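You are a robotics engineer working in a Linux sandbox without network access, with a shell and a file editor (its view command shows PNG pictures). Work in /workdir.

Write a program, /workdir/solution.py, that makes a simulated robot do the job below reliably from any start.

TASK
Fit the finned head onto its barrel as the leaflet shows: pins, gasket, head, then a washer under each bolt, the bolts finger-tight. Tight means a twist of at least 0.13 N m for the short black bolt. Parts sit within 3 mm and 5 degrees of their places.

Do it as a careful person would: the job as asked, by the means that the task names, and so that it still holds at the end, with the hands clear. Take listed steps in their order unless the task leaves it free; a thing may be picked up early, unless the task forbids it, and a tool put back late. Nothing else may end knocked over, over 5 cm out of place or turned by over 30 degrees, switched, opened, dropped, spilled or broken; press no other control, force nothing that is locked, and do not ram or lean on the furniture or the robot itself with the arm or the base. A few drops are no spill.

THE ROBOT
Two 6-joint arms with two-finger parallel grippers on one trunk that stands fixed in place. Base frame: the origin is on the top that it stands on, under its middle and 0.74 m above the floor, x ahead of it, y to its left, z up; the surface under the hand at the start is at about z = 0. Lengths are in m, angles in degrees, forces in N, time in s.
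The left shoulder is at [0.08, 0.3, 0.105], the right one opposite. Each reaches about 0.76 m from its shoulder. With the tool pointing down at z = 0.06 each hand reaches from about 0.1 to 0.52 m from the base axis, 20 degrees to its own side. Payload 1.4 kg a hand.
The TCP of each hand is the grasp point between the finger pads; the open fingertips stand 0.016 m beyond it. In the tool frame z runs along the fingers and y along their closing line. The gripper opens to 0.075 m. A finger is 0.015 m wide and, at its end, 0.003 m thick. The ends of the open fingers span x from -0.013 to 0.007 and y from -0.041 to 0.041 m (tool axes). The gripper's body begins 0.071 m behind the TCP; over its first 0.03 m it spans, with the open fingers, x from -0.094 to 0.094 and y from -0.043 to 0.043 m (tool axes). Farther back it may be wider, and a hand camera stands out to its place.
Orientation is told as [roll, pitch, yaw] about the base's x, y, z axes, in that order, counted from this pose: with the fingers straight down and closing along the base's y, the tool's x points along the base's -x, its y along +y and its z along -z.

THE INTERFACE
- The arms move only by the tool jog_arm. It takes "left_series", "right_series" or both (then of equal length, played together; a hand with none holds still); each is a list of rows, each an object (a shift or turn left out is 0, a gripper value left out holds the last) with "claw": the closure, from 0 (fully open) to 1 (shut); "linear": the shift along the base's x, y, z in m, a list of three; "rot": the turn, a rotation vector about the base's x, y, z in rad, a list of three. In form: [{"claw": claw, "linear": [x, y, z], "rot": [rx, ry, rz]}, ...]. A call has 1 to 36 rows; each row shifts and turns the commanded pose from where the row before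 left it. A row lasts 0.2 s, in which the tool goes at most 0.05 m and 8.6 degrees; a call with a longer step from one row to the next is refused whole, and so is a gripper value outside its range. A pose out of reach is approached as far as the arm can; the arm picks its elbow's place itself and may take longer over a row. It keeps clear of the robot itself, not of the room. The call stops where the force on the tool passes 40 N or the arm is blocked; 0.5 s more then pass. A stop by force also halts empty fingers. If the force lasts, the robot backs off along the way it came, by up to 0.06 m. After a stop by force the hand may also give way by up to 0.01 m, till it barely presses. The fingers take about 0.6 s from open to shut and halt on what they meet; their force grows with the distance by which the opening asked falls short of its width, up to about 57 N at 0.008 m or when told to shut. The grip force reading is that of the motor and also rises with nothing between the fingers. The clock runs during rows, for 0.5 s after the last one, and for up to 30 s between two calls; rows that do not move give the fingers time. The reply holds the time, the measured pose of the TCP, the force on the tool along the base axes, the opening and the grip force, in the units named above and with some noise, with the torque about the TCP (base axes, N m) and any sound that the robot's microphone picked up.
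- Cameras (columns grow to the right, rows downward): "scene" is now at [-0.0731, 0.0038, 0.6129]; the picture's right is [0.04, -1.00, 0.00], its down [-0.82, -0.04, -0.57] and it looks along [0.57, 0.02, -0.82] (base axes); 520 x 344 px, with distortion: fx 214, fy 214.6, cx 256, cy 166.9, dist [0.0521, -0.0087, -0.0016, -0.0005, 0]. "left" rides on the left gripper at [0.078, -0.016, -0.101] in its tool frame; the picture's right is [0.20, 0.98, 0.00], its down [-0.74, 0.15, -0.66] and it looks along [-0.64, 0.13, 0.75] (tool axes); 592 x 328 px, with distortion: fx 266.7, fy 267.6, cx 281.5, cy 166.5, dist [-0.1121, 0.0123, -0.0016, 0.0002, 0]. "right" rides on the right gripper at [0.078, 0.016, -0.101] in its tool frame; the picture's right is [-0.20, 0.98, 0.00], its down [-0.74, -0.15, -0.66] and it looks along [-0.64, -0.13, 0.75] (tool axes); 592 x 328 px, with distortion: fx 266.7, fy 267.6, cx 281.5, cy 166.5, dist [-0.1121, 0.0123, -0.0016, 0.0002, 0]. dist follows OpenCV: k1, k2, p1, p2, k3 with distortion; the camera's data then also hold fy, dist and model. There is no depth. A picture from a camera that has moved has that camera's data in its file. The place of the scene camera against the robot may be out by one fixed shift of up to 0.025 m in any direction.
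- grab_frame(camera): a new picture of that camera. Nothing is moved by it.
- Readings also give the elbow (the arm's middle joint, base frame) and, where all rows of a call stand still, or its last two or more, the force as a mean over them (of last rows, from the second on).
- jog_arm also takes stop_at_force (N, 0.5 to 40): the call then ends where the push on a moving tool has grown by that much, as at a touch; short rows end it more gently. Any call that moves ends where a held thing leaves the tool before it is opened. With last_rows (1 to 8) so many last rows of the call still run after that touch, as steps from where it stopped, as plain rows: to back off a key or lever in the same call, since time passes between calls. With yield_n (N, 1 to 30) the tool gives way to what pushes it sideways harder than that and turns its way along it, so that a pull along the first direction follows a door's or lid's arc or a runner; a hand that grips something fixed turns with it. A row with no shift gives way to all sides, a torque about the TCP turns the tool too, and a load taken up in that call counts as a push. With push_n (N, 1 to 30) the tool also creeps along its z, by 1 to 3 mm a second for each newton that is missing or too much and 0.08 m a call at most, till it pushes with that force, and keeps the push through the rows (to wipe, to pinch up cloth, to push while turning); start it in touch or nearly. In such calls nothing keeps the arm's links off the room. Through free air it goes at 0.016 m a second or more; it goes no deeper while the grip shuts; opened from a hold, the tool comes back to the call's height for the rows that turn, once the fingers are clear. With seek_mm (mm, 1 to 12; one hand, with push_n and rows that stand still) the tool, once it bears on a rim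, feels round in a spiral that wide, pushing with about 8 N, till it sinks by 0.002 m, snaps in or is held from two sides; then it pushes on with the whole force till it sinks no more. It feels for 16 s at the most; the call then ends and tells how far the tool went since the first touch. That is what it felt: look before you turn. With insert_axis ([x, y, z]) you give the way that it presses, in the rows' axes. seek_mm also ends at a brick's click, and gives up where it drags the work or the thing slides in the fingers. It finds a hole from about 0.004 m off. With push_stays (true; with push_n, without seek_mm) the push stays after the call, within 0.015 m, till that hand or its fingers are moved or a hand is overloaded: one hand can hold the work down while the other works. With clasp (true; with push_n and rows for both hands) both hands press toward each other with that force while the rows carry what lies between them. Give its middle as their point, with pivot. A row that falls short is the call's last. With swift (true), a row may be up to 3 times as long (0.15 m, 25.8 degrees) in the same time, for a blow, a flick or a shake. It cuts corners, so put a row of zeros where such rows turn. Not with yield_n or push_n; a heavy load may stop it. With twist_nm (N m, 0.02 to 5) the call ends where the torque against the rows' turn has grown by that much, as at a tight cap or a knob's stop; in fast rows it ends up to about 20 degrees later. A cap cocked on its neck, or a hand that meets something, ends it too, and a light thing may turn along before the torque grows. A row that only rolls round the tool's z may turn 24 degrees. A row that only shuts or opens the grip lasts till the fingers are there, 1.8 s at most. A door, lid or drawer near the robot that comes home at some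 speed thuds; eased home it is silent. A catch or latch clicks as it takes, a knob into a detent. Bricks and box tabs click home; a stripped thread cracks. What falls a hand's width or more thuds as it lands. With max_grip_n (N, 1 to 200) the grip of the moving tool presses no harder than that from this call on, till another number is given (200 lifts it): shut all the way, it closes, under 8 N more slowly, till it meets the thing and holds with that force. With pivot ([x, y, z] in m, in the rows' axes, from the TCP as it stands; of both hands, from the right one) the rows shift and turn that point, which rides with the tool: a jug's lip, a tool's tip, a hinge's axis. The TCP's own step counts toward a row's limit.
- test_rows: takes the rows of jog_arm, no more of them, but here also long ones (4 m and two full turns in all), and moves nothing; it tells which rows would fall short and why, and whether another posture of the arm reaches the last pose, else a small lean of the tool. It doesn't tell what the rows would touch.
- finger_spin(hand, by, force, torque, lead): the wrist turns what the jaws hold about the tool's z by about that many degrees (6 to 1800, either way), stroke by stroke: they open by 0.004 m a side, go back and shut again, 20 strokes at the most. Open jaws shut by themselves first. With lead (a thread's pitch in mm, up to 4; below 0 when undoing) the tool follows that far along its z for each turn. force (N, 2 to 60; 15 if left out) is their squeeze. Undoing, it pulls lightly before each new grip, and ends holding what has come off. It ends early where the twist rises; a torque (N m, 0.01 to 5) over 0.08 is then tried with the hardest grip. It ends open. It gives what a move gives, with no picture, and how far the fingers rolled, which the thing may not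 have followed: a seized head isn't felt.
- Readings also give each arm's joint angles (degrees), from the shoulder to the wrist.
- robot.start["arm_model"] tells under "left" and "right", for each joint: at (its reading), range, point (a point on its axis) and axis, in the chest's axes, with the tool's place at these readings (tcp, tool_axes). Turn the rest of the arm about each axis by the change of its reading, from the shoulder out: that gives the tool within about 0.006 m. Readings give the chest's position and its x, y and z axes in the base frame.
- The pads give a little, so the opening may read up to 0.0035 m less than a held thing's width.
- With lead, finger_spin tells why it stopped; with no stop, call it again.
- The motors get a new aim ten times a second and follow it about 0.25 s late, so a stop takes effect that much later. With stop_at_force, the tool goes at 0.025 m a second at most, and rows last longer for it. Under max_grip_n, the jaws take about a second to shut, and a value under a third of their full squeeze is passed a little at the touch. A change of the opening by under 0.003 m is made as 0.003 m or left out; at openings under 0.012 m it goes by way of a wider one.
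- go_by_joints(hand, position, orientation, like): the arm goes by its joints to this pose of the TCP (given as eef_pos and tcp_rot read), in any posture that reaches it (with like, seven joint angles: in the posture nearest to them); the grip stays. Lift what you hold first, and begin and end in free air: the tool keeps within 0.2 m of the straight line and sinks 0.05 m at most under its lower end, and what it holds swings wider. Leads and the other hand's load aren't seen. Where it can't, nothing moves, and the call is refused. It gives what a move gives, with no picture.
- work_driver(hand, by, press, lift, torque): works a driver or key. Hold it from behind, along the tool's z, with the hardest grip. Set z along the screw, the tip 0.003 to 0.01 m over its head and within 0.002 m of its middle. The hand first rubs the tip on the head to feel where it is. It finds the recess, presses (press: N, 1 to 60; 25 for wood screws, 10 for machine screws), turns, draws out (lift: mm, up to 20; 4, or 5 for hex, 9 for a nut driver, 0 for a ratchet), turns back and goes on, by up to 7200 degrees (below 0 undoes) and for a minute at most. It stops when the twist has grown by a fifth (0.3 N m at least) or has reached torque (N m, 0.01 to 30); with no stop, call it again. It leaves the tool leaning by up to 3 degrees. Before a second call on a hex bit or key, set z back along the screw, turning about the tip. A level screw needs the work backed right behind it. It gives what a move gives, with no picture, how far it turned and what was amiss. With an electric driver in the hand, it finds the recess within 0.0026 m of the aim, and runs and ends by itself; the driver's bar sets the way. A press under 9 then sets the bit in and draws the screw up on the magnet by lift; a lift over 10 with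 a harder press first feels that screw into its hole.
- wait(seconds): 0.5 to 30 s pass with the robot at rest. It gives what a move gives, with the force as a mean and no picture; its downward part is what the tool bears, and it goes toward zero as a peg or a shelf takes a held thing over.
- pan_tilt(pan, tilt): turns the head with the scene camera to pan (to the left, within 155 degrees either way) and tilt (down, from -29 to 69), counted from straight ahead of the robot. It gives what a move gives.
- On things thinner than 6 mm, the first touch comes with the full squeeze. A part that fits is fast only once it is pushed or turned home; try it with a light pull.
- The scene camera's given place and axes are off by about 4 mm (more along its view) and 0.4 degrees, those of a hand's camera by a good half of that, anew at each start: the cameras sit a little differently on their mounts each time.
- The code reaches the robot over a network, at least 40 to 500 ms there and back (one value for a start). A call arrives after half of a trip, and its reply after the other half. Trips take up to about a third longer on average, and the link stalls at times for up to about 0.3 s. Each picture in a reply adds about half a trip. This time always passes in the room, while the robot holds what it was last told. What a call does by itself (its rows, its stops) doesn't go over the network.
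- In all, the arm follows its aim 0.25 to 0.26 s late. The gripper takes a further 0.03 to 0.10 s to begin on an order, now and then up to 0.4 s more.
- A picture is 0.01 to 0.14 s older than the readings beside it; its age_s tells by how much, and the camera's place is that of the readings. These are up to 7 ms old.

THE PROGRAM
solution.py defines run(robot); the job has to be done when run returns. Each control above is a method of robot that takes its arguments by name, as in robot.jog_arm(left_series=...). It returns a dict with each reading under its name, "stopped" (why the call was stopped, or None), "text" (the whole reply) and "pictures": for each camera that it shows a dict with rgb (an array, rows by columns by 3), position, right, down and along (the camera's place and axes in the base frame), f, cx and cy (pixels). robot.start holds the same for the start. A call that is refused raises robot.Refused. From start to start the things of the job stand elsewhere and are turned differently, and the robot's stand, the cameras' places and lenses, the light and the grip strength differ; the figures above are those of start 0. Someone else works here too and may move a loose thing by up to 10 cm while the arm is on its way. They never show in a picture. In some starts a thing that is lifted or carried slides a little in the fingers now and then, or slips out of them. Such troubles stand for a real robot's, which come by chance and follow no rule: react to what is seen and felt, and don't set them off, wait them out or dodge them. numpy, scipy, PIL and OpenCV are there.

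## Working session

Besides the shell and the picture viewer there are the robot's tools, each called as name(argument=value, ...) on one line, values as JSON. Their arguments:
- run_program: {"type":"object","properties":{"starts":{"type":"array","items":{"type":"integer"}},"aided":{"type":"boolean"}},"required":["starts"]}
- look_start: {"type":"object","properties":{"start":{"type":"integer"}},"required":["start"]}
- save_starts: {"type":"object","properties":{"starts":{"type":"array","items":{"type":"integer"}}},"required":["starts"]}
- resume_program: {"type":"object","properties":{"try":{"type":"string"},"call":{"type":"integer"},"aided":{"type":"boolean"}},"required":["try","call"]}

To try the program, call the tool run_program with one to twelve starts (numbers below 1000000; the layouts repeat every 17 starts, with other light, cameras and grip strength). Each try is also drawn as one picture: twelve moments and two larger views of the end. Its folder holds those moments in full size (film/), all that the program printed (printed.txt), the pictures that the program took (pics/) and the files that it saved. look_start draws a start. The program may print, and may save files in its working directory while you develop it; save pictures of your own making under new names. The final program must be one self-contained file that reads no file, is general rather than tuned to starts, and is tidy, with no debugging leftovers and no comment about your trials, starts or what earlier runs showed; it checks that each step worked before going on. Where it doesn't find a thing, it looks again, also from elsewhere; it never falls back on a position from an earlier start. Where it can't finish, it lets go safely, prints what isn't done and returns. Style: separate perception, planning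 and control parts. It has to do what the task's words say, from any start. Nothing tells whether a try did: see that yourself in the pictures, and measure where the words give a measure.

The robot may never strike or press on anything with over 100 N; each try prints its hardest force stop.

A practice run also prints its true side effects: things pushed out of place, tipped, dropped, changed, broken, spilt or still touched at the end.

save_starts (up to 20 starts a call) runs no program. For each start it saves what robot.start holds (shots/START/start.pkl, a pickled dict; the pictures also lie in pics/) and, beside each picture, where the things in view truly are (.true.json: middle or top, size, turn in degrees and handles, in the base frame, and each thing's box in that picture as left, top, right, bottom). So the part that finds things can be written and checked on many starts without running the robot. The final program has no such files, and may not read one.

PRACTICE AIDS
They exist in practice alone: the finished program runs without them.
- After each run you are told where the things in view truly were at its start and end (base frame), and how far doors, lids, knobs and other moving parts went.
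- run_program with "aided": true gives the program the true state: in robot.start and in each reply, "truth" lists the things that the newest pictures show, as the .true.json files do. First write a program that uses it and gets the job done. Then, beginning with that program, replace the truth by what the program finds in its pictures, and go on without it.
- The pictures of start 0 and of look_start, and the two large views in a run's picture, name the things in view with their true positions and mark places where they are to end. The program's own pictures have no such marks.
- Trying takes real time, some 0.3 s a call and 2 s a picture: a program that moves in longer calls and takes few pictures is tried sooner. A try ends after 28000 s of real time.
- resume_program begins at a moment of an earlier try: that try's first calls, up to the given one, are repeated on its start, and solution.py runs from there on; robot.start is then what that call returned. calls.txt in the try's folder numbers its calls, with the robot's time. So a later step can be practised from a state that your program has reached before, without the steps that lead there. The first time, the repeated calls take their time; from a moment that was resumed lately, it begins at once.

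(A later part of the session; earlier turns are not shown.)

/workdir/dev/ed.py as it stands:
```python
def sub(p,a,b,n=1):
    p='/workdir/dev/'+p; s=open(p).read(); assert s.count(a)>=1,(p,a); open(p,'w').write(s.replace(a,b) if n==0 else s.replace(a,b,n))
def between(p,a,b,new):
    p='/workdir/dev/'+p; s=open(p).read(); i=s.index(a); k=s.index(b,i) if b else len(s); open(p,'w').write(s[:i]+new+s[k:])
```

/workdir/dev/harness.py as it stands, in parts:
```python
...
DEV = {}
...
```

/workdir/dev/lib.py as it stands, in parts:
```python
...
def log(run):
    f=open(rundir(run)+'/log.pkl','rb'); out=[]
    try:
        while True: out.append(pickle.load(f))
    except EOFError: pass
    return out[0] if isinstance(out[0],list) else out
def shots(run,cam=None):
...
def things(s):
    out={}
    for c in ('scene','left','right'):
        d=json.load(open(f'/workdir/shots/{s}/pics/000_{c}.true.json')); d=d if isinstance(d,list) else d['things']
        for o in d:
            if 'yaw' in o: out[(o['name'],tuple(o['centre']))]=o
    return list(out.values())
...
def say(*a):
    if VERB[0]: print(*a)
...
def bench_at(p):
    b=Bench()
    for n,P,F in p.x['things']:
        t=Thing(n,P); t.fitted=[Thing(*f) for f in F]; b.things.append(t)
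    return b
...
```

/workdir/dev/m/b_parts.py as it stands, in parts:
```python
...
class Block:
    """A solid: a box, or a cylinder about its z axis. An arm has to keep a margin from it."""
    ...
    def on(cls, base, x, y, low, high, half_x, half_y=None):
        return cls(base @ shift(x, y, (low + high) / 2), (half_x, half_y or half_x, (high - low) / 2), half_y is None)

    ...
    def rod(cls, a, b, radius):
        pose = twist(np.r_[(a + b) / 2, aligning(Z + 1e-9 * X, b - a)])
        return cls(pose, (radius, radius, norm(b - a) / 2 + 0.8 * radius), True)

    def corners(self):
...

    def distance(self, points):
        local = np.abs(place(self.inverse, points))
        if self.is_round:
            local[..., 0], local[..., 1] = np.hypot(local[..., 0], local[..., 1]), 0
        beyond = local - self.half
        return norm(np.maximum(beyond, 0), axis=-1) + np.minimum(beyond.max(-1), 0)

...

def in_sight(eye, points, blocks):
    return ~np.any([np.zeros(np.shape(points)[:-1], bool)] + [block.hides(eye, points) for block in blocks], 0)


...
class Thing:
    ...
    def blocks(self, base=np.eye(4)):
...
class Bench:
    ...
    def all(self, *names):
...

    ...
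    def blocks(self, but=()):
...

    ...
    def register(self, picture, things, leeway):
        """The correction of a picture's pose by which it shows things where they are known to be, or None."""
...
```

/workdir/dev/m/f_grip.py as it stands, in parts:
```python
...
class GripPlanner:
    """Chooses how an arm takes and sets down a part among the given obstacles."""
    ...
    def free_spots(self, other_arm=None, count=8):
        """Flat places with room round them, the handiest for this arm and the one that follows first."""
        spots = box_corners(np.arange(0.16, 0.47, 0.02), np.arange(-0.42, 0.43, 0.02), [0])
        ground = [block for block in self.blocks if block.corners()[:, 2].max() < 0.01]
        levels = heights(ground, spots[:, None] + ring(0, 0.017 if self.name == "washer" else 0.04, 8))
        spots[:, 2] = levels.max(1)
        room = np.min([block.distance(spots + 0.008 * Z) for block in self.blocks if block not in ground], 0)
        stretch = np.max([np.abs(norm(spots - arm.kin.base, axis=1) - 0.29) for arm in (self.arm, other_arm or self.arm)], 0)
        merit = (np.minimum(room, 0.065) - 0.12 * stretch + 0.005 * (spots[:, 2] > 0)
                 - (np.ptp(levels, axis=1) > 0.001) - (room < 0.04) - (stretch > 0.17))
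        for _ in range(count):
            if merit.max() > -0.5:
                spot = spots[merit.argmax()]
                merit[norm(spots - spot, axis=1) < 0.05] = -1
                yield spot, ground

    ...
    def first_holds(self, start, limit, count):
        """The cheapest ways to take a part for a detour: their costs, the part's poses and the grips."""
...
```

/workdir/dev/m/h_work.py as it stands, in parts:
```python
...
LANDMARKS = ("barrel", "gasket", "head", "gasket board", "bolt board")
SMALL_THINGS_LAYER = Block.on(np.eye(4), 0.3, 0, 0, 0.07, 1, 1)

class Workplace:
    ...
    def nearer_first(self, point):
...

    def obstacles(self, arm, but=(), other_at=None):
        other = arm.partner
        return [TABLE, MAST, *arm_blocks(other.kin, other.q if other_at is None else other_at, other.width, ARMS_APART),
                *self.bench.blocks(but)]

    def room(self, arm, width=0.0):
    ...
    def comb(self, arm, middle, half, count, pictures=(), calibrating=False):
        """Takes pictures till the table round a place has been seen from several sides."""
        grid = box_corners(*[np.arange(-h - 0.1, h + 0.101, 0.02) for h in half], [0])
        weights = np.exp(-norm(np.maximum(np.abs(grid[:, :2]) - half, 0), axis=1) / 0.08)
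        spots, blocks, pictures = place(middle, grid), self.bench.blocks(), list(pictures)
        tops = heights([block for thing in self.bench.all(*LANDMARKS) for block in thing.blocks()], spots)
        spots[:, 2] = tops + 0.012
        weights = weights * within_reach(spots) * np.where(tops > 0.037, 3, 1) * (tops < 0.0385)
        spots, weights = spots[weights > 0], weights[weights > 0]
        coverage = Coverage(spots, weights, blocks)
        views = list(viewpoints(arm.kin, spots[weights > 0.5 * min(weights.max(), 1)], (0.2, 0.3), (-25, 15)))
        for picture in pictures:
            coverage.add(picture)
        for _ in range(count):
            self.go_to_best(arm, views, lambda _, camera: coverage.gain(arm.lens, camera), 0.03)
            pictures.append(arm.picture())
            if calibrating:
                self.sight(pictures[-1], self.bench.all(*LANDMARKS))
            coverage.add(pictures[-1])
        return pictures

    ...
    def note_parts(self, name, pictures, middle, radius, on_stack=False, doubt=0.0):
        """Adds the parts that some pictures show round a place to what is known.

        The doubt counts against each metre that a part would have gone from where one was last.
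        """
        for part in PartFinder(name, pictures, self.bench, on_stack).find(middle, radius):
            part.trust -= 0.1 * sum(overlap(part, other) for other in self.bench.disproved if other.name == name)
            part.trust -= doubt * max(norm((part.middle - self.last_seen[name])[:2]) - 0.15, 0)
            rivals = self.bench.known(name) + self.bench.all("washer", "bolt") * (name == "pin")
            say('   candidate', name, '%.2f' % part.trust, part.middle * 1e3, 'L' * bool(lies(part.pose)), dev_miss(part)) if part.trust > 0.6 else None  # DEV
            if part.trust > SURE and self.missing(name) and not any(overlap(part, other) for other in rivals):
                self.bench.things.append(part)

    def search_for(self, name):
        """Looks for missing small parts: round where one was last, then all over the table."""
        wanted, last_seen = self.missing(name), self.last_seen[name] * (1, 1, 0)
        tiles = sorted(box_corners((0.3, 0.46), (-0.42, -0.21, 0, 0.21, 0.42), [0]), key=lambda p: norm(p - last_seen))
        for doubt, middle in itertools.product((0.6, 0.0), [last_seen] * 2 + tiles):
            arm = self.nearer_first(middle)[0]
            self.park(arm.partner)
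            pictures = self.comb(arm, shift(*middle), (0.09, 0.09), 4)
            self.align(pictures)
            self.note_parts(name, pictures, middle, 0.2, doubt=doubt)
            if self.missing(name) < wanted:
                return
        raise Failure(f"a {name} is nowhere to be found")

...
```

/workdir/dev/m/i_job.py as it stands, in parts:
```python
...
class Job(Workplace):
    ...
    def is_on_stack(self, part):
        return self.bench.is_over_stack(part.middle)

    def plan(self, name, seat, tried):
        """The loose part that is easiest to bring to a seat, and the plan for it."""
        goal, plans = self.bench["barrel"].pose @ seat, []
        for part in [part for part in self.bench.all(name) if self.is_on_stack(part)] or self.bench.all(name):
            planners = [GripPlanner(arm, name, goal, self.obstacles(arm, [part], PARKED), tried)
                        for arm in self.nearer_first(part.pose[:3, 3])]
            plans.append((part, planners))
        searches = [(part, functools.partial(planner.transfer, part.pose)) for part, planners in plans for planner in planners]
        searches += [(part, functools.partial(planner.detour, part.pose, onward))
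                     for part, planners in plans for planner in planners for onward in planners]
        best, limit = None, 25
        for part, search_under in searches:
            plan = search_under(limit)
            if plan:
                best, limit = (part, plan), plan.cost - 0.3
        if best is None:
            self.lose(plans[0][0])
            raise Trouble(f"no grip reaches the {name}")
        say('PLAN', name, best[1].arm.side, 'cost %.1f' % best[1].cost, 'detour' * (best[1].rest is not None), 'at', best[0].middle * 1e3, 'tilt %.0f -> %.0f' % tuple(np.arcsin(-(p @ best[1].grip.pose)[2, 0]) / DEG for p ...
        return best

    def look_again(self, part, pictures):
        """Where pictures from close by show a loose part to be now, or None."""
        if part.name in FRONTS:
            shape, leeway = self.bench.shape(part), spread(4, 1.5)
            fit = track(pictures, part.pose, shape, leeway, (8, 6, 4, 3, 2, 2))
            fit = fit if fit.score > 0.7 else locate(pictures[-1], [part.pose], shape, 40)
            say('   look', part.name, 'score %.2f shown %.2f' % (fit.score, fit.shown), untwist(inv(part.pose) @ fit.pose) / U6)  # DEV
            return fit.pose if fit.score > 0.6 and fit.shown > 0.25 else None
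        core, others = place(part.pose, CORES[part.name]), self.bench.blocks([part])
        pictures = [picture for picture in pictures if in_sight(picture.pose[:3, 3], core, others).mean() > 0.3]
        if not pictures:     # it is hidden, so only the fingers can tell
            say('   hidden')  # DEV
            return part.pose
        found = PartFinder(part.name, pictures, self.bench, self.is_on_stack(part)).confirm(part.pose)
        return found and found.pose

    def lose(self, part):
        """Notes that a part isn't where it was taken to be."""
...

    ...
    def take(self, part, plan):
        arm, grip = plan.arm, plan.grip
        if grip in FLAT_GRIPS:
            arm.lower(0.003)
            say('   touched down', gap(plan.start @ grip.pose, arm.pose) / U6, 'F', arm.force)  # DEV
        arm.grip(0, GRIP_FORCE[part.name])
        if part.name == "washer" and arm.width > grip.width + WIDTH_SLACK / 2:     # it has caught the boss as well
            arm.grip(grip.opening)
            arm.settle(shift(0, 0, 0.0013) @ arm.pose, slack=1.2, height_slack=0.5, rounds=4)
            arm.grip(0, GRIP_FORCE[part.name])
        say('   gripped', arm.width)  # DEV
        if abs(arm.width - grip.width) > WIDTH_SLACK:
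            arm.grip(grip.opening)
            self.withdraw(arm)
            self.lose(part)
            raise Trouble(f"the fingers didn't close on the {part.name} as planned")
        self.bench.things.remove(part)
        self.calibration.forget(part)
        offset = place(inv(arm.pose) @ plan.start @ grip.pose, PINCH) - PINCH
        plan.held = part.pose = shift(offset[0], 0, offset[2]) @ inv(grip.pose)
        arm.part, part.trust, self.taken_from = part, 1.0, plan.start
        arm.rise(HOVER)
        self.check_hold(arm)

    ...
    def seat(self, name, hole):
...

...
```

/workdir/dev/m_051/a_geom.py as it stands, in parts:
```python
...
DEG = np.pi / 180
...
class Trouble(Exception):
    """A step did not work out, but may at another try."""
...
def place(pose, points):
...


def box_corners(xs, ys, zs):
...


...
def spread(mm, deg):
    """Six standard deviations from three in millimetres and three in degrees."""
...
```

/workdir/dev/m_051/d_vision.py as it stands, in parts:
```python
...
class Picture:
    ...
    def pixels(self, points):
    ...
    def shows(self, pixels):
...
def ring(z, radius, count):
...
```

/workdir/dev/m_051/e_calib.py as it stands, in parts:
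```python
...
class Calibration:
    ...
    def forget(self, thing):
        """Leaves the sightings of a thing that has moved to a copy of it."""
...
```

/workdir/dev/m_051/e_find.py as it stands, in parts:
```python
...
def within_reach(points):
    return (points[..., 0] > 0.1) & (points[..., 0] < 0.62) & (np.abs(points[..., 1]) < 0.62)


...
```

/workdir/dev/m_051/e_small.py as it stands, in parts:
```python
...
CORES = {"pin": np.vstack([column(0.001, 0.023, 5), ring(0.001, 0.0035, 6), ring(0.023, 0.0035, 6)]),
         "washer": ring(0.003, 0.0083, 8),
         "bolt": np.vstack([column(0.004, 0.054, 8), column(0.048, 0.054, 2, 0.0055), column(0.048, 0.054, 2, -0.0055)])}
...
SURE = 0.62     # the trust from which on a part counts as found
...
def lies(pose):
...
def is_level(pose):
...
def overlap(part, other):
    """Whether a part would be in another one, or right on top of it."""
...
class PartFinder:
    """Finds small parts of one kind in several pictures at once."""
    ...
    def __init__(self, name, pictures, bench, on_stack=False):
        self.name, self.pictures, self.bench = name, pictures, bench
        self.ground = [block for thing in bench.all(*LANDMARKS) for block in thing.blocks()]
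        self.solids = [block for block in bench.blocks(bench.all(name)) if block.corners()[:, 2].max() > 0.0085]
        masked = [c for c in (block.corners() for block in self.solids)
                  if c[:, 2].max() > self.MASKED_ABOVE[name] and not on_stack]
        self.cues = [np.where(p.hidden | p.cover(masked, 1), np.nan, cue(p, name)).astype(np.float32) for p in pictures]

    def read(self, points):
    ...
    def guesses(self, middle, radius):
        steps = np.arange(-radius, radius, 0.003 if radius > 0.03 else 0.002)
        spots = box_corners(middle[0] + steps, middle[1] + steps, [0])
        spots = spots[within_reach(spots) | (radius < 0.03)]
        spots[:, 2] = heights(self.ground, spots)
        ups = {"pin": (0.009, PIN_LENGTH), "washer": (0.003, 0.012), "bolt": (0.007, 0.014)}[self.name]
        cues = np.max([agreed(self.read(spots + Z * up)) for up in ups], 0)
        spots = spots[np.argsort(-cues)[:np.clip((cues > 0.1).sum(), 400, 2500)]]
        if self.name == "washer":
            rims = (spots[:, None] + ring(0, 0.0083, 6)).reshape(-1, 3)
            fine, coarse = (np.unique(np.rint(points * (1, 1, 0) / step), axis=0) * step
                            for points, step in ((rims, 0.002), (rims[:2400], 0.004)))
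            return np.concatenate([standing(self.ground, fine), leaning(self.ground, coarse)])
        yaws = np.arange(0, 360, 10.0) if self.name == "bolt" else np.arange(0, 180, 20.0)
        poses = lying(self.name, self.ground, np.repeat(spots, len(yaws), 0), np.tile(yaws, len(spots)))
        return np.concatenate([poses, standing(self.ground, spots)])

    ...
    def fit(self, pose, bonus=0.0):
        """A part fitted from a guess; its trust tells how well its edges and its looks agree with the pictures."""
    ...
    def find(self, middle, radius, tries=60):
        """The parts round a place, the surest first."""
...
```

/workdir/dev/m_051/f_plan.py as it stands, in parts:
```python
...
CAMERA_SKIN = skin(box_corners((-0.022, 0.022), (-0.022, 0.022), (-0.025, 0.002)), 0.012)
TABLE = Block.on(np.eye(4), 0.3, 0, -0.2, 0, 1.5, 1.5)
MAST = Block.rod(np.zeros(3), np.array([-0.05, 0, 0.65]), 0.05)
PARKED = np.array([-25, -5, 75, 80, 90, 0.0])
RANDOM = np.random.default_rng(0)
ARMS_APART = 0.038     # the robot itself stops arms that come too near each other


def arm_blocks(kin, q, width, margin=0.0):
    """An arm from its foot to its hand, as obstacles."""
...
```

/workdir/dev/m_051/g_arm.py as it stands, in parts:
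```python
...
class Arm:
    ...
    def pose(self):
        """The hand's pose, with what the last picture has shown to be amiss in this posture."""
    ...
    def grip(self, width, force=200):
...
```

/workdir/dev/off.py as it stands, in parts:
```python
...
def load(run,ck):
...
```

View /workdir/v/a.png

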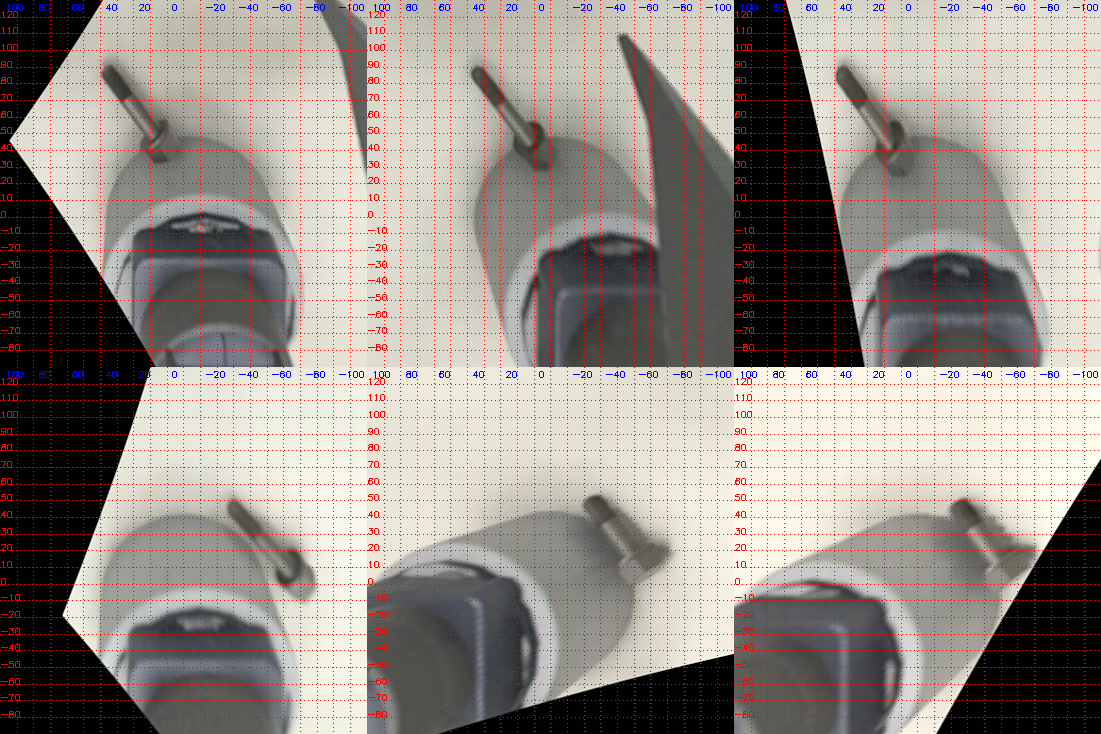

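```bash
cd /workdir/dev; cp -r m m_052; grep -n "within_reach\|MAST" m/* | cut -c1-170; sed -n '/def cover/,/^    def [a-z_]*(self/p' m/d_vision.py; sed -n 30,45p m/e_find.py; cat res.sh; sed -n '/^def checkpoint/,$p' harness.py
```

```text
m/e_find.py:21:def within_reach(points):
m/e_find.py:33:        if min(size) > least and within_reach(np.array(middle)):
m/e_small.py:148:        spots = spots[within_reach(spots) | (radius < 0.03)]
m/f_plan.py:23:MAST = Block.rod(np.zeros(3), np.array([-0.05, 0, 0.65]), 0.05)
m/h_work.py:25:        return [TABLE, MAST, *arm_blocks(other.kin, other.q if other_at is None else other_at, other.width, ARMS_APART),
m/h_work.py:266:        weights = weights * within_reach(spots) * np.where(tops > 0.037, 3, 1) * (tops < 0.0385)
    def cover(self, hulls, grow=3):
        """Mask of the convex bodies given by their corners."""
        mask = np.zeros(self.hidden.shape, np.uint8)
        for corners in hulls:
            cv2.fillConvexPoly(mask, cv2.convexHull(np.rint(self.pixels(corners)).astype(np.int32)), 1)
        return cv2.dilate(mask, np.ones((2 * grow + 1,) * 2, np.uint8)) > 0

    def without(self, hulls):
    for contour in contours:
        rim = picture.on_level(cv2.convexHull(contour)[:, 0], z)
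        middle, size, _ = cv2.minAreaRect(rim[:, :2].astype(np.float32))
        if min(size) > least and within_reach(np.array(middle)):
            found.append((min(size), np.r_[middle, z]))
    return [point for _, point in sorted(found, key=lambda f: -f[0])]


def find_large(picture, name, shape, found):
    """Looks for a large thing in a picture from afar, for a board round the part that it bears; gives its pose or None."""
    if name in PAINTS:
        spots, yaws = patches(picture, *PAINTS[name])[:3], np.arange(0, 180, 6)
    elif name in BORNE:
        steps, yaws = np.arange(-0.09, 0.1, 0.06), np.arange(-114, -65, 4)
        spots = box_corners(steps, steps, [0]) + found[BORNE[name]][:3, 3] if BORNE[name] in found else []
    else:
#!/bin/bash
# res.sh RUN FIRST LAST [extra python]  -> builds a resume program, prints try and call
cd /workdir/dev
D=$(ls -d ../runs/$1* | head -1); N=$(basename $D)
cat > xr.py <<F


def body(j):
    DEV['allow'] = 1
    $4
    dev_steps(j, $2, $3)


def run(robot): dev_run(robot, Job, body, '/workdir/runs/$N/ck_s$2.pkl')
F
./build.sh xr.py; echo $N; grep "CHECKPOINT s$2 " $D/out.txt
def checkpoint(job, name):
    job.arms[0].note(job.robot.wait(seconds=0.5))
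    job.dev_truth = job.robot.truth
    DevPickler(open('ck_%s.pkl' % name, 'wb')).dump(job); say('CHECKPOINT', name, 'call', job.robot.n)


def dev_run(robot, make, body, resume=None):
    sys.stdout = open('out.txt', 'w'); t0 = time.time()
    if resume:
        job = DevUnpickler(open(resume, 'rb')).load(); lr = DEV['robot'] = Logged(robot, job.robot); job.robot = lr
        lr.truth = lr.truth or job.dev_truth
        for a in job.arms: a.robot = lr
        job.arms[0].partner, job.arms[1].partner = job.arms[::-1]; job.__dict__.setdefault('turned', [0] * 4); job.__dict__.setdefault('tried', {}); job.__dict__.setdefault('doubts_barrel', False); job.posts = {}
        for n in ('pin', 'washer', 'bolt'): job.last_seen.setdefault(n, job.bench['gasket board' if n == 'pin' else 'bolt board'].pose[:3, 3])
        for a in job.arms: a.__dict__.setdefault('is_shut', False); a.__dict__.setdefault('kicked', np.zeros((2, 6), bool))
    else:
        lr = DEV['robot'] = Logged(robot); job = make(lr)
    lr.job = job
    try: body(job)
    except Exception: traceback.print_exc(file=sys.stdout)
    say('end; real %.0f s' % (time.time() - t0))


DEVN = {'pin': 'locating pin', 'washer': 'thick washer', 'bolt': 'short black bolt', 'head': 'finned cylinder head', 'gasket': 'copper head gasket'}
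def dev_miss(part):
    """believed minus true, in mm, with the barrel's own offset taken out"""
    r = DEV['robot']; T = [o for o in r.truth or [] if 'yaw' in o]
    for o in T:
        if o['name'] == 'finned cylinder barrel': DEV['barrel'] = o
    C = [o for o in T if o['name'] == DEVN[part.name]]
    if not C or 'barrel' not in DEV: return ''
    b = DEV['barrel']; W = upright(*b['centre'][:2], DECK_Z, b['yaw']); B = r.job.bench['barrel'].pose
    mid = place(part.pose, {'gasket': (0, -.011, -.001), 'head': (0, 0, .028)}[part.name]) if part.name in FRONTS else part.middle
    mid = place(W @ inv(B), mid) if norm((mid - B[:3, 3])[:2]) < 0.08 else mid + (W - B)[:3, 3]
    o = min(C, key=lambda o: norm(o['centre'] - mid))
    return '{vs true %s tilt %s}' % (((mid - o['centre']) * 1e3).round(1), o['tilt'])


def dev_retry(trace=False):
    if isinstance(sys.exc_info()[1], AssertionError): raise
    if not isinstance(sys.exc_info()[1], Trouble): traceback.print_exc(file=sys.stdout)
    if trace: print('   at', [(f.name, f.lineno) for f in traceback.extract_tb(sys.exc_info()[2])])
    DEV['retries'] = DEV.get('retries', 0) + 1
    assert DEV['retries'] <= DEV.get('allow', 4), 'too many retries'


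def dev_drop(job, k):
    """opens the hand on the way, to practise the recovery"""
    key = next(x for x in k if x.endswith('_series')); arm = job and job.arms[key[0] == 'r']
    if not arm or not arm.part or arm.part.name not in DEV.get('drops', []): return
    way = np.cumsum([norm(r.get('linear', [0, 0])[:2]) for r in k[key]])
    if way[-1] < 0.07 or DEV['rng'].random() > DEV.get('p', 1): return
    DEV['drops'].remove(arm.part.name)
    i = int(np.searchsorted(way, way[-1] * DEV['rng'].uniform(DEV.get('from', 0.15), 0.98)))
    k[key] = [dict(r) for r in k[key][:i + 3]]; k[key][i]['claw'] = max(0.0, 1 - (arm.width + 0.02) / 0.075)
    say('INJECT drop', arm.part.name, 'share %.2f' % (way[i] / way[-1]))
    return key


def dev_fault(name):
    if name in DEV.get('faults', []):
        DEV['faults'].remove(name); raise Trouble('INJECTED fault with ' + name)


STEPS = [(n, k) for n in ('pin', 'gasket', 'head', 'washer', 'bolt') for k in range(len(SEATS[n]))] + [('spin', k) for k in (0, 2, 1, 3)]
def dev_steps(j, first=0, last=99):
    for i, (n, k) in list(enumerate(STEPS))[first:last]:
        say('=====', i, n, k)
        if n == 'spin': j.persist(j.tighten, k, tries=5)
        else: j.persist(j.fit_part, n, k, tries=10)
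        checkpoint(j, 's%d' % (i + 1))
```

```bash
cd /workdir/dev; cat > /tmp/e.py <<'E'
import sys; sys.path.insert(0,'/workdir/dev')
from ed import *
sub('m/f_plan.py','''TABLE = Block.on(np.eye(4), 0.3, 0, -0.2, 0, 1.5, 1.5)
MAST = Block.rod(np.zeros(3), np.array([-0.05, 0, 0.65]), 0.05)
''','',1)
sub('m/b_parts.py','''def in_sight(eye, points, blocks):''','''TABLE = Block.on(np.eye(4), 0.3, 0, -0.2, 0, 1.5, 1.5)
MAST = Block.rod(np.zeros(3), np.array([-0.05, 0, 0.65]), 0.05)     # it bears the scene camera
MAST_FOOT = Block.on(np.eye(4), 0, 0, 0, 0.13, 0.047)


def in_sight(eye, points, blocks):''',1)
sub('m/e_find.py','''    return (points[..., 0] > 0.1) & (points[..., 0] < 0.62) & (np.abs(points[..., 1]) < 0.62)''',
'''    """Whether places lie in front of the arms' feet, or between them and beside the mast."""
    x, y = points[..., 0], np.abs(points[..., 1])
    return (x > np.where(y < 0.17, -0.06, 0.1)) & (x < 0.62) & (y < 0.62) & (np.hypot(x, y) > 0.05)''',1)
sub('m/e_small.py','''        self.solids = [block for block in bench.blocks(bench.all(name)) if block.corners()[:, 2].max() > 0.0085]
        masked = [c for c in (block.corners() for block in self.solids)
                  if c[:, 2].max() > self.MASKED_ABOVE[name] and not on_stack]
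''','''        self.solids = [block for block in (MAST_FOOT, *bench.blocks(bench.all(name))) if block.top > 0.0085]
        masked = [block.outer_points() for block in self.solids
                  if block.top > self.MASKED_ABOVE[name] and block.half[:2].min() < 0.06 and not on_stack]
''',1)
sub('m/b_parts.py','''    def distance(self, points):
        local''','''    def outer_points(self):
        """Points whose hull is the solid."""
        if not self.is_round:
            return self.corners()
        return place(self.pose, np.vstack([ring(z, 1.05 * self.half[0], 12) for z in (-self.half[2], self.half[2])]))

    @property
    def top(self):
        return self.corners()[:, 2].max()

    def distance(self, points):
        local''',1)
sub('m/f_grip.py','block.corners()[:, 2].max()','block.top',0)
sub('m/h_work.py','''        for part in PartFinder(name, pictures, self.bench, on_stack).find(middle, radius):
''','''        found = PartFinder(name, pictures, self.bench, on_stack).find(middle, radius)
        for known in self.bench.all(name):     # one that has been pushed by another may be taken for both
            alike = [part for part in found if part.trust > SURE and lies(part.pose) and overlap(part, known)]
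            known.pose = alike[0].pose if len(alike) > 1 and lies(known.pose) else known.pose
        for part in found:
''',1)
sub('m/h_work.py','''        tiles = sorted(box_corners((0.3, 0.46), (-0.42, -0.21, 0, 0.21, 0.42), [0]), key=lambda p: norm(p - last_seen))
''','''        tiles = sorted(SEARCH_TILES, key=lambda p: norm(p - last_seen))
''',1)
sub('m/h_work.py','''SMALL_THINGS_LAYER =''','''SEARCH_TILES = [*box_corners((0.28, 0.46), (-0.42, -0.21, 0, 0.21, 0.42), [0]), *box_corners([0.08], (-0.08, 0.08), [0])]
SMALL_THINGS_LAYER =''',1)
sub('m/h_work.py','spots, blocks, pictures = place(middle, grid), self.bench.blocks(), list(pictures)','spots, blocks, pictures = place(middle, grid), [MAST_FOOT, *self.bench.blocks()], list(pictures)',1)
E
python3 /tmp/e.py; grep -n "corners()\[:, 2\].max()" m/*; sed -n '/def pixels/,/def shows/p' m/d_vision.py;  sed -n '/def project/,/^    def /p' m/d_vision.py | head -20; grep -n "def bench_at" -A14 lib.py
```

```text
m/b_parts.py:138:        return self.corners()[:, 2].max()
    def pixels(self, points):
        return self.project(place(inv(self.pose), points))

    def local_rays(self, pixels):
        flat = cv2.undistortPointsIter(np.asarray(pixels, float).reshape(-1, 1, 2), self.lens, self.dist,
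                                       None, None, (cv2.TERM_CRITERIA_COUNT, 30, 0)).reshape(-1, 2)
        return unit(np.c_[flat, np.ones(len(flat))])

    def on_level(self, pixels, z):
        """Where the rays of these pixels meet a level plane."""
        rays = self.local_rays(pixels) @ self.pose[:3, :3].T
        return self.pose[:3, 3] + rays * ((z - self.pose[2, 3]) / np.minimum(rays[:, 2:], -1e-3))

    def shows(self, pixels):
    def project(self, local):
        """Pixels of points given in the camera's frame."""
        depth = np.maximum(local[..., 2], 0.5 * np.hypot(local[..., 0], local[..., 1]) + 1e-6)
        x, y = local[..., 0] / depth, local[..., 1] / depth
        k1, k2, p1, p2, k3 = self.dist
        r = x * x + y * y
        gain = 1 + r * (k1 + r * (k2 + r * k3))
        u = x * gain + 2 * p1 * x * y + p2 * (r + 2 * x * x)
        v = y * gain + p1 * (r + 2 * y * y) + 2 * p2 * x * y
        return np.stack([u * self.lens[0, 0] + self.lens[0, 2], v * self.lens[1, 1] + self.lens[1, 2]], -1)

    def pixels(self, points):
115:def bench_at(p):
116-    b=Bench()
117-    for n,P,F in p.x['things']:
118-        t=Thing(n,P); t.fitted=[Thing(*f) for f in F]; b.things.append(t)
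119-    return b
120-SV=[20,21,32,33,30,29,24,27,25,35,36,37,38,39,40,41,42,43,44,46,47]
```

```bash
cd /workdir/dev; cat > /tmp/e.py <<'E'
import sys; sys.path.insert(0,'/workdir/dev')
from ed import *
sub('m/b_parts.py','ring(z, 1.05 * self.half[0], 12)','ring(z, self.half[0] + 0.002, 12)',1)
sub('m/d_vision.py','''            cv2.fillConvexPoly(mask, cv2.convexHull(np.rint(self.pixels(corners)).astype(np.int32)), 1)
''','''            if place(inv(self.pose), corners)[:, 2].max() > 0:
                cv2.fillConvexPoly(mask, cv2.convexHull(np.rint(self.pixels(corners)).astype(np.int32)), 1)
''',1)
E
python3 /tmp/e.py; cat > t7.py <<'E'
from lib import *
import sys
def test(run,n0,n1,mid,name='bolt'):
    S=[p for p in shots(run) if n0<=p.n<=n1 and p.cam!='scene']
    mid=np.array(mid+(0,)); S=[p for p in S if p.shows(p.pixels(mid)) and norm(p.pose[:3,3]-mid)<.4]
    for k in range(0,min(len(S)-2,12),4):
        P=S[k:k+4]; b=bench_at(P[-1])
        for p in P:
            c=b.register(p,b.all(*LANDMARKS),spread(1.2,.3)); p.pose=p.pose if c is None else c@p.pose
        T=[np.array(o['centre']) for p in P for o in p.truth if o['name']=='short black bolt']
        out=[]
        for q in PartFinder(name,P,b).find(mid,0.2):
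            if q.trust>.5: out.append('%.2f %s %s'%(q.trust,(q.middle*1e3).round(),'ok' if T and min(norm(t-q.middle) for t in T)<.017 else 'FALSE'))
        print(run,[p.n for p in P],out,flush=True)
for a in eval(sys.argv[1]): test(*a)
E
export OMP_NUM_THREADS=1; (python3 t7.py "[('052_start142',370,500,(.37,-.056)),('052_start145',420,700,(.08,.04)),('052_start141',330,500,(.3,.03)),('052_start144',330,500,(.3,.03))]" > /tmp/a.txt 2>&1 & python3 t7.py "[('052_start147',420,640,(.06,-.06)),('052_start148',505,700,(.36,.03)),('052_start143',330,500,(.3,.03)),('052_start139',330,500,(.3,.03))]" > /tmp/b.txt 2>&1; wait); cat /tmp/a.txt /tmp/b.txt | cut -c1-250
```

```text
052_start142 [377, 379, 381, 383] ['0.94 [334. -90.   8.] ok', '0.61 [317. -61.   9.] FALSE', '0.56 [395. -60.   8.] FALSE', '0.53 [419.   6.  22.] FALSE', '0.51 [ 432. -212.   37.] FALSE']
052_start142 [385, 389, 391, 393] ['0.92 [334. -90.   9.] ok', '0.52 [ 433. -162.   37.] FALSE']
052_start142 [401, 403, 405, 409] ['0.87 [335. -91.   8.] ok', '0.75 [366. -54.  21.] ok', '0.59 [ 436. -164.   37.] FALSE']
052_start145 [441, 443, 447, 453] ['0.97 [69. 29.  9.] ok', '0.92 [ 151. -110.    9.] ok']
052_start145 [455, 465, 547, 549] ['0.97 [ 151. -110.    8.] ok', '0.95 [69. 29.  8.] ok', '0.53 [260. 153.   8.] FALSE']
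052_start145 [558, 560, 562, 564] ['0.97 [ 151. -110.    9.] ok', '0.87 [68. 29.  8.] ok']
052_start141 [343, 345, 355, 379] ['1.04 [ 285. -111.   17.] ok', '0.98 [ 198. -111.    9.] ok', '0.97 [ 445. -163.   37.] ok', '0.56 [278. 221.   8.] FALSE']
052_start141 [381, 383, 385, 391] ['1.04 [217. -23.   8.] ok', '1.00 [ 198. -110.    9.] ok', '0.51 [ 444. -113.   37.] FALSE']
052_start141 [414, 425, 428, 430] ['0.95 [ 285. -111.   17.] ok', '0.86 [ 198. -110.    8.] ok', '0.82 [ 396. -154.   17.] ok', '0.76 [217. -22.   8.] ok', '0.57 [334. -24.   9.] FALSE', '0.55 [259.  -3.   9.] FALSE']
052_start144 [330, 387, 389, 417] ['0.89 [ 353. -116.   37.] ok', '0.53 [297. -49.   9.] FALSE']
052_start144 [419, 438, 440, 444] ['0.51 [298. -49.   8.] FALSE']
052_start144 [446, 448, 450, 452] ['1.00 [394. -66.   8.] ok', '0.87 [264. -59.  13.] ok', '0.53 [ 350. -215.   37.] FALSE', '0.52 [ 354. -166.   38.] FALSE', '0.52 [ 354. -117.   38.] FALSE']
052_start147 [446, 453, 458, 542] ['0.72 [ 32. -49.   9.] ok', '0.53 [234. -40.  10.] FALSE']
052_start147 [548, 550, 552, 555] ['0.84 [ 34. -50.   7.] ok']
052_start148 [512, 516, 524, 526] ['0.64 [ 489. -104.    9.] ok', '0.64 [ 481. -117.   15.] ok', '0.58 [344. -55.   9.] FALSE', '0.56 [ 455. -165.   37.] FALSE', '0.54 [411. -46.   8.] FALSE']
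052_start148 [528, 530, 533, 535] ['0.60 [ 454. -166.   37.] FALSE', '0.55 [ 453. -213.   37.] FALSE', '0.51 [ 462. -101.    8.] FALSE', '0.51 [468. -66.  29.] FALSE']
052_start148 [539, 541, 549, 555] ['0.56 [466. -54.  13.] FALSE', '0.54 [ 310. -103.    8.] FALSE', '0.52 [325. 119.   9.] FALSE']
052_start143 [404, 406, 408, 410] ['0.99 [299. -97.  17.] ok', '0.92 [ 375. -113.   13.] ok', '0.55 [318.  12.   8.] FALSE', '0.51 [ 334. -119.   39.] FALSE']
052_start143 [415, 440, 447, 470] ['0.91 [300. -96.  17.] ok', '0.71 [387. -70.  10.] ok', '0.65 [ 378. -112.   13.] ok', '0.63 [398. 127.   8.] ok', '0.59 [293. 152.   5.] FALSE', '0.57 [360. -94.  34.] FALSE', '0.54 [ 338. -121.   38.] FALSE']
052_start143 [476, 478, 481, 484] ['0.84 [389. -71.   9.] ok', '0.78 [ 380. -112.   12.] ok', '0.71 [400. 126.   8.] ok', '0.60 [365. -89.  37.] FALSE', '0.55 [340.  16.   8.] FALSE', '0.54 [223. -50.   8.] FALSE', '0.50 [ 334. -119.   37.] FALSE']
052_start139 [427, 431, 436, 442] ['0.68 [347. -58.  36.] FALSE', '0.63 [221.  56. 126.] FALSE', '0.55 [211. 110. 153.] FALSE', '0.53 [177.  85. 134.] FALSE']
052_start139 [446, 455, 470, 480] ['0.63 [229.  39.   8.] FALSE', '0.55 [376. -69.  31.] FALSE', '0.52 [347. -69.  37.] FALSE']
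052_start139 [482, 489, 491] ['0.91 [370. -39.  15.] ok', '0.61 [349. -66.  37.] FALSE', '0.55 [ 348. -115.   37.] FALSE', '0.55 [ 348. -216.   37.] FALSE', '0.50 [ 346. -165.   37.] FALSE']
```

```bash
cd /workdir/dev; sed -i "s/if q.trust>.5: out.append('%.2f %s %s'%(q.trust,(q.middle\*1e3).round(),/if q.trust>.55: out.append('%.2f %s d%.1f m%.2f %s'%(q.trust,(q.middle*1e3).round(),1e3*min(k.distance(place(q.pose,CORES[name][:8])).min() for k in F.ground),F.merit(q.pose[None])[0],/; s/for q in PartFinder(name,P,b).find/F=PartFinder(name,P,b)\n        for q in F.find/" t7.py; export OMP_NUM_THREADS=1; (python3 t7.py "[('052_start142',370,500,(.37,-.056)),('052_start141',330,500,(.3,.03)),('052_start139',330,500,(.3,.03))]" > /tmp/a.txt 2>&1 & python3 t7.py "[('052_start148',505,700,(.36,.03)),('052_start143',330,500,(.3,.03))]" > /tmp/b.txt 2>&1; wait); cat /tmp/a.txt /tmp/b.txt | cut -c13-330
```

```text
 [377, 379, 381, 383] ['0.94 [334. -90.   8.] d9.7 m0.59 ok', '0.61 [317. -61.   9.] d-3.9 m0.50 FALSE', '0.56 [395. -60.   8.] d-4.0 m0.41 FALSE']
 [385, 389, 391, 393] ['0.92 [334. -90.   9.] d10.1 m0.66 ok']
 [401, 403, 405, 409] ['0.87 [335. -91.   8.] d8.7 m0.47 ok', '0.75 [366. -54.  21.] d4.8 m0.57 ok', '0.59 [ 436. -164.   37.] d-11.5 m0.00 FALSE']
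 [343, 345, 355, 379] ['1.04 [ 285. -111.   17.] d5.6 m0.66 ok', '0.98 [ 198. -111.    9.] d53.5 m0.76 ok', '0.97 [ 445. -163.   37.] d-11.8 m0.33 ok', '0.56 [278. 221.   8.] d4.6 m0.29 FALSE']
 [381, 383, 385, 391] ['1.04 [217. -23.   8.] d10.9 m0.77 ok', '1.00 [ 198. -110.    9.] d53.7 m0.65 ok']
 [414, 425, 428, 430] ['0.95 [ 285. -111.   17.] d5.4 m0.74 ok', '0.86 [ 198. -110.    8.] d52.9 m0.68 ok', '0.82 [ 396. -154.   17.] d5.2 m0.55 ok', '0.76 [217. -22.   8.] d10.4 m0.72 ok', '0.57 [334. -24.   9.] d0.5 m0.52 FALSE']
 [427, 431, 436, 442] ['0.68 [347. -58.  36.] d-12.7 m0.00 FALSE', '0.63 [221.  56. 126.] d5.3 m0.00 FALSE']
 [446, 455, 470, 480] ['0.63 [229.  39.   8.] d-2.4 m0.45 FALSE', '0.55 [376. -69.  31.] d3.9 m0.51 FALSE']
 [482, 489, 491] ['0.91 [370. -39.  15.] d4.8 m0.69 ok', '0.61 [349. -66.  37.] d-11.5 m0.07 FALSE']
 [512, 516, 524, 526] ['0.64 [ 489. -104.    9.] d4.9 m0.67 ok', '0.64 [ 481. -117.   15.] d4.7 m0.63 ok', '0.58 [344. -55.   9.] d1.1 m0.52 FALSE', '0.56 [ 455. -165.   37.] d-12.0 m0.00 FALSE']
 [528, 530, 533, 535] ['0.60 [ 454. -166.   37.] d-11.7 m0.00 FALSE', '0.55 [ 453. -213.   37.] d-11.9 m0.00 FALSE']
 [539, 541, 549, 555] ['0.56 [466. -54.  13.] d5.1 m0.42 FALSE']
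 [404, 406, 408, 410] ['0.99 [299. -97.  17.] d5.5 m0.64 ok', '0.92 [ 375. -113.   13.] d5.4 m0.58 ok']
 [415, 440, 447, 470] ['0.91 [300. -96.  17.] d5.1 m0.68 ok', '0.71 [387. -70.  10.] d3.5 m0.48 ok', '0.65 [ 378. -112.   13.] d5.7 m0.53 ok', '0.63 [398. 127.   8.] d45.8 m0.49 ok', '0.59 [293. 152.   5.] d-2.1 m0.42 FALSE', '0.57 [360. -94.  34.] d2.1 m0.46 FALSE']
 [476, 478, 481, 484] ['0.84 [389. -71.   9.] d5.0 m0.65 ok', '0.78 [ 380. -112.   12.] d5.5 m0.44 ok', '0.71 [400. 126.   8.] d47.3 m0.56 ok', '0.60 [365. -89.  37.] d3.9 m0.66 FALSE', '0.55 [340.  16.   8.] d-0.4 m0.59 FALSE']
```

```bash
cd /workdir/dev; cat > /tmp/e.py <<'E'
import sys; sys.path.insert(0,'/workdir/dev')
from ed import *
sub('m/e_small.py','''        if self.name == "washer":
            is_sunk = min(block.distance(place(fit.pose, CORES["washer"])).min() for block in self.ground) < 0
            part.trust -= 0.25 * is_sunk + 0.12 * (not is_level(fit.pose))
''','''        room = min(block.distance(place(fit.pose, CORES[self.name][:8])).min() for block in self.ground)
        if self.name == "washer":
            part.trust -= 0.25 * (room < 0) + 0.12 * (not is_level(fit.pose))
        elif self.name == "bolt":
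            part.trust -= 0.15 * (room < 0.0015 and lies(fit.pose))
''',1)
sub('m/i_job.py','''        self.calibration.forget(part)
''','''        self.calibration.forget(part)
        self.bench.disproved += [copy.copy(part)] * (part.name == "bolt" and not lies(part.pose))
''',1)
E
python3 /tmp/e.py; cat > p8.py <<'E'
exec(open('off.py').read())
import sys
def test(run,n0,n1,mid,name='bolt'):
    j=load(run,'s8')
    S=[p for p in shots(run) if n0<=p.n<=n1 and p.cam!='scene']
    mid=np.array(mid+(0,)); S=[p for p in S if p.shows(p.pixels(mid)) and norm(p.pose[:3,3]-mid)<.4]
    best=[]
    for k in range(0,min(len(S)-2,12),4):
        P=S[k:k+4]; b=bench_at(P[-1])
        for p in P:
            c=b.register(p,b.all(*LANDMARKS),spread(1.2,.3)); p.pose=p.pose if c is None else c@p.pose
        best+=[q for q in PartFinder(name,P,b).find(mid,0.03)[:1]]
    q=max(best,key=lambda q:q.trust); b.things=[t for t in b.things if t.name!=name]; j.bench=b
    print(run,'%.2f'%q.trust,q.middle*1e3,'axis',q.pose[:3,2])
    for shrink in (0,.002,.004):
        for arm in j.arms:
            B=[copy.copy(k) for k in j.obstacles(arm,[],PARKED)]
            for k in B:
                if k.top>0.045: k.margin=k.margin-shrink
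            pl=GripPlanner(arm,name,j.seat(name,0),B); t=time.time()
            H=pl.first_holds(q.pose,25,3)
            print('  ',shrink,arm.side,[('%.1f'%c,g.opening,'%.2f'%g.cost) for c,_,g in H],'%.0fs'%(time.time()-t),flush=True)
for a in eval(sys.argv[1]): test(*a)
E
export OMP_NUM_THREADS=1; (python3 p8.py "[('052_start142',370,500,(.366,-.054)),('052_start145',420,700,(.069,.03))]" > /tmp/a.txt 2>&1 & python3 p8.py "[('052_start147',420,640,(.034,-.05)),('052_start146',550,700,(.428,-.115))]" > /tmp/b.txt 2>&1; wait); cat /tmp/a.txt /tmp/b.txt | cut -c1-250
```

```text
      register 3 125 score 0.72 [ 0.99 -2.63  2.36 -0.07 -0.41 -0.26]
052_start142 0.77 [363.66 -52.82  21.65] axis [-0.98  0.12  0.13]
   0 left [] 2s
   0 right [('4.4', 0.018, '1.62'), ('4.6', 0.018, '0.00'), ('4.8', 0.018, '1.50')] 2s
   0.002 left [] 2s
   0.002 right [('4.2', 0.018, '0.00'), ('4.3', 0.018, '1.62'), ('4.6', 0.018, '1.50')] 2s
   0.004 left [] 2s
   0.004 right [('4.0', 0.018, '0.00'), ('4.3', 0.018, '1.62'), ('4.3', 0.028, '1.32')] 2s
052_start145 0.99 [68.9  29.25  8.51] axis [-0.77 -0.63  0.13]
   0 left [('4.3', 0.018, '1.14'), ('4.6', 0.018, '0.12'), ('4.7', 0.018, '1.24')] 1s
   0 right [('7.7', 0.038, '3.38'), ('8.6', 0.038, '3.40'), ('8.9', 0.038, '4.42')] 1s
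   0.002 left [('4.1', 0.018, '1.14'), ('4.5', 0.018, '0.12'), ('4.6', 0.018, '1.24')] 1s
   0.002 right [('7.3', 0.038, '3.28'), ('7.3', 0.038, '3.38'), ('8.4', 0.038, '3.50')] 1s
   0.004 left [('4.0', 0.018, '1.14'), ('4.3', 0.018, '0.22'), ('4.3', 0.018, '0.00')] 1s
   0.004 right [('6.9', 0.038, '3.28'), ('7.0', 0.038, '3.38'), ('7.9', 0.038, '3.50')] 1s
052_start147 0.68 [ 34.25 -50.89   6.96] axis [-0.62 -0.78  0.11]
   0 left [('8.8', 0.036000000000000004, '2.38'), ('9.9', 0.036000000000000004, '2.50'), ('11.1', 0.036000000000000004, '3.52')] 1s
   0 right [('6.8', 0.028, '1.08'), ('7.5', 0.028, '1.00'), ('7.5', 0.028, '0.60')] 1s
   0.002 left [('7.8', 0.036000000000000004, '2.38'), ('9.0', 0.036000000000000004, '2.50'), ('10.6', 0.036000000000000004, '3.52')] 1s
   0.002 right [('6.4', 0.028, '0.00'), ('6.8', 0.028, '1.08'), ('7.3', 0.036000000000000004, '2.38')] 1s
   0.004 left [('7.5', 0.036000000000000004, '2.38'), ('8.6', 0.048, '3.18'), ('8.7', 0.036000000000000004, '2.50')] 1s
   0.004 right [('5.2', 0.028, '0.00'), ('6.7', 0.018, '0.00'), ('6.8', 0.028, '1.08')] 1s
      register 3 127 score 0.65 [ 0.14  0.13 -0.63 -0.18  0.12  0.1 ]
052_start146 0.98 [ 428.86 -114.83    7.87] axis [ 0.26 -0.95  0.14]
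   0 left [] 1s
   0 right [] 1s
   0.002 left [] 1s
   0.002 right [('10.0', 0.018, '1.14'), ('12.9', 0.018, '1.20'), ('14.9', 0.018, '1.42')] 1s
   0.004 left [] 1s
   0.004 right [('7.6', 0.018, '1.20'), ('8.0', 0.018, '1.14'), ('9.0', 0.018, '2.34')] 1s
```

```bash
cd /workdir/dev; cat > /tmp/e.py <<'E'
import sys; sys.path.insert(0,'/workdir/dev')
from ed import *
between('m/i_job.py','    def plan(self, name, seat, tried):','    def look_again(','''    def best_plan(self, parts, goal, tried, squeeze):
        """Of some parts, the one that is easiest to bring to a goal and the plan for it, or None."""
        options = [(part, [GripPlanner(arm, part.name, goal, self.obstacles(arm, [part], PARKED, squeeze), tried)
                           for arm in self.nearer_first(part.pose[:3, 3])]) for part in parts]
        searches = [(part, functools.partial(planner.transfer, part.pose)) for part, planners in options for planner in planners]
        searches += [(part, functools.partial(planner.detour, part.pose, onward))
                     for part, planners in options for planner in planners for onward in planners]
        best, limit = None, 25
        for part, search_under in searches:
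            plan = search_under(limit)
            if plan:
                best, limit = (part, plan), plan.cost - 0.3
        return best

    def plan(self, name, seat, tried):
        """The loose part to bring to a seat next, and the plan for it; if need be, the hand squeezes past tall things."""
        goal = self.bench["barrel"].pose @ seat
        parts = [part for part in self.bench.all(name) if self.is_on_stack(part)] or self.bench.all(name)
        best = self.best_plan(parts, goal, tried, 0.0) or self.best_plan(parts, goal, tried, 0.0035)
        if best is None:
            self.lose(parts[0])
            raise Trouble(f"no grip reaches the {name}")
        say('PLAN', name, best[1].arm.side, 'cost %.1f' % best[1].cost, 'detour' * (best[1].rest is not None), 'at', best[0].middle * 1e3, 'tilt %.0f -> %.0f' % tuple(np.arcsin(-(p @ best[1].grip.pose)[2, 0]) / DEG for p in (best[1].start, best[1].goal)))  # DEV
        return best

''')
sub('m/h_work.py','''    def obstacles(self, arm, but=(), other_at=None):
        other = arm.partner
        return [TABLE, MAST, *arm_blocks(other.kin, other.q if other_at is None else other_at, other.width, ARMS_APART),
                *self.bench.blocks(but)]
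''','''    def obstacles(self, arm, but=(), other_at=None, squeeze=0.0):
        other, blocks = arm.partner, self.bench.blocks(but)
        for block in blocks:
            block.margin = -squeeze if squeeze and block.top > 0.07 else 0.0
        return [TABLE, MAST, *arm_blocks(other.kin, other.q if other_at is None else other_at, other.width, ARMS_APART), *blocks]
''',1)
E
cat ed.py; python3 /tmp/e.py; grep -n "def look_again" -B3 m/i_job.py; cat > b4.py <<'E'
from lib import *
import sys
for run in sys.argv[1:]:
    seq=[]
    for name,k,r,x in log(run)[1:]:
        for o in r.get('truth') or []:
            if 'cloth' in o['name']: seq.append((x['n'],o))
    if not seq: print(run,'none'); continue
    out=[]; last=None
    for n,o in seq:
        c=o.get('centre') or o.get('middle') or o.get('top')
        if last is None or norm(np.array(c)-last)>.002: out.append((n,c)); last=np.array(c)
    print(run,seq[0][1].get('size'),out[:5])
E
python3 b4.py 052_start139 052_start141 052_start143 052_start144 050_start11{2,3,4}
```

```text
def sub(p,a,b,n=1):
    p='/workdir/dev/'+p; s=open(p).read(); assert s.count(a)>=1,(p,a); open(p,'w').write(s.replace(a,b) if n==0 else s.replace(a,b,n))
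def between(p,a,b,new):
    p='/workdir/dev/'+p; s=open(p).read(); i=s.index(a); k=s.index(b,i) if b else len(s); open(p,'w').write(s[:i]+new+s[k:])
50-        say('PLAN', name, best[1].arm.side, 'cost %.1f' % best[1].cost, 'detour' * (best[1].rest is not None), 'at', best[0].middle * 1e3, 'tilt %.0f -> %.0f' % tuple(np.arcsin(-(p @ best[1].grip.pose)[2, 0]) / DEG for p in (best[1].start, best[1].goal)))  # DEV
51-        return best
52-
53:    def look_again(self, part, pictures):
052_start139 None [(3, [0.204, -0.573, 0.018]), (286, [-0.035, -0.546, 0.015]), (287, [0.204, -0.573, 0.018]), (287, [-0.035, -0.546, 0.015]), (288, [0.204, -0.573, 0.018])]
052_start141 None [(2, [0.304, -0.623, 0.018]), (7, [0.065, -0.596, 0.015]), (8, [0.304, -0.623, 0.018]), (8, [0.065, -0.596, 0.015]), (9, [0.304, -0.623, 0.018])]
052_start143 None [(7, [0.204, -0.623, 0.018]), (420, [0.203, -0.62, 0.015])]
052_start144 None [(1, [0.204, -0.623, 0.018]), (422, [-0.035, -0.596, 0.015]), (423, [0.204, -0.623, 0.018]), (423, [-0.035, -0.596, 0.015]), (424, [0.203, -0.623, 0.016])]
050_start112 None [(7, [0.254, -0.623, 0.018])]Traceback (most recent call last):
  File "/workdir/dev/b4.py", line 5, in <module>
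    for name,k,r,x in log(run)[1:]:
                      ~~~^^^^^
  File "/workdir/dev/lib.py", line 7, in log
    f=open(rundir(run)+'/log.pkl','rb'); out=[]
           ~~~~~~^^^^^
  File "/workdir/dev/lib.py", line 5, in rundir
    def rundir(run): return glob.glob(f'/workdir/runs/{run}*')[0]
                            ~~~~~~~~~~~~~~~~~~~~~~~~~~~~~~~~~~^^^
IndexError: list index out of range
```

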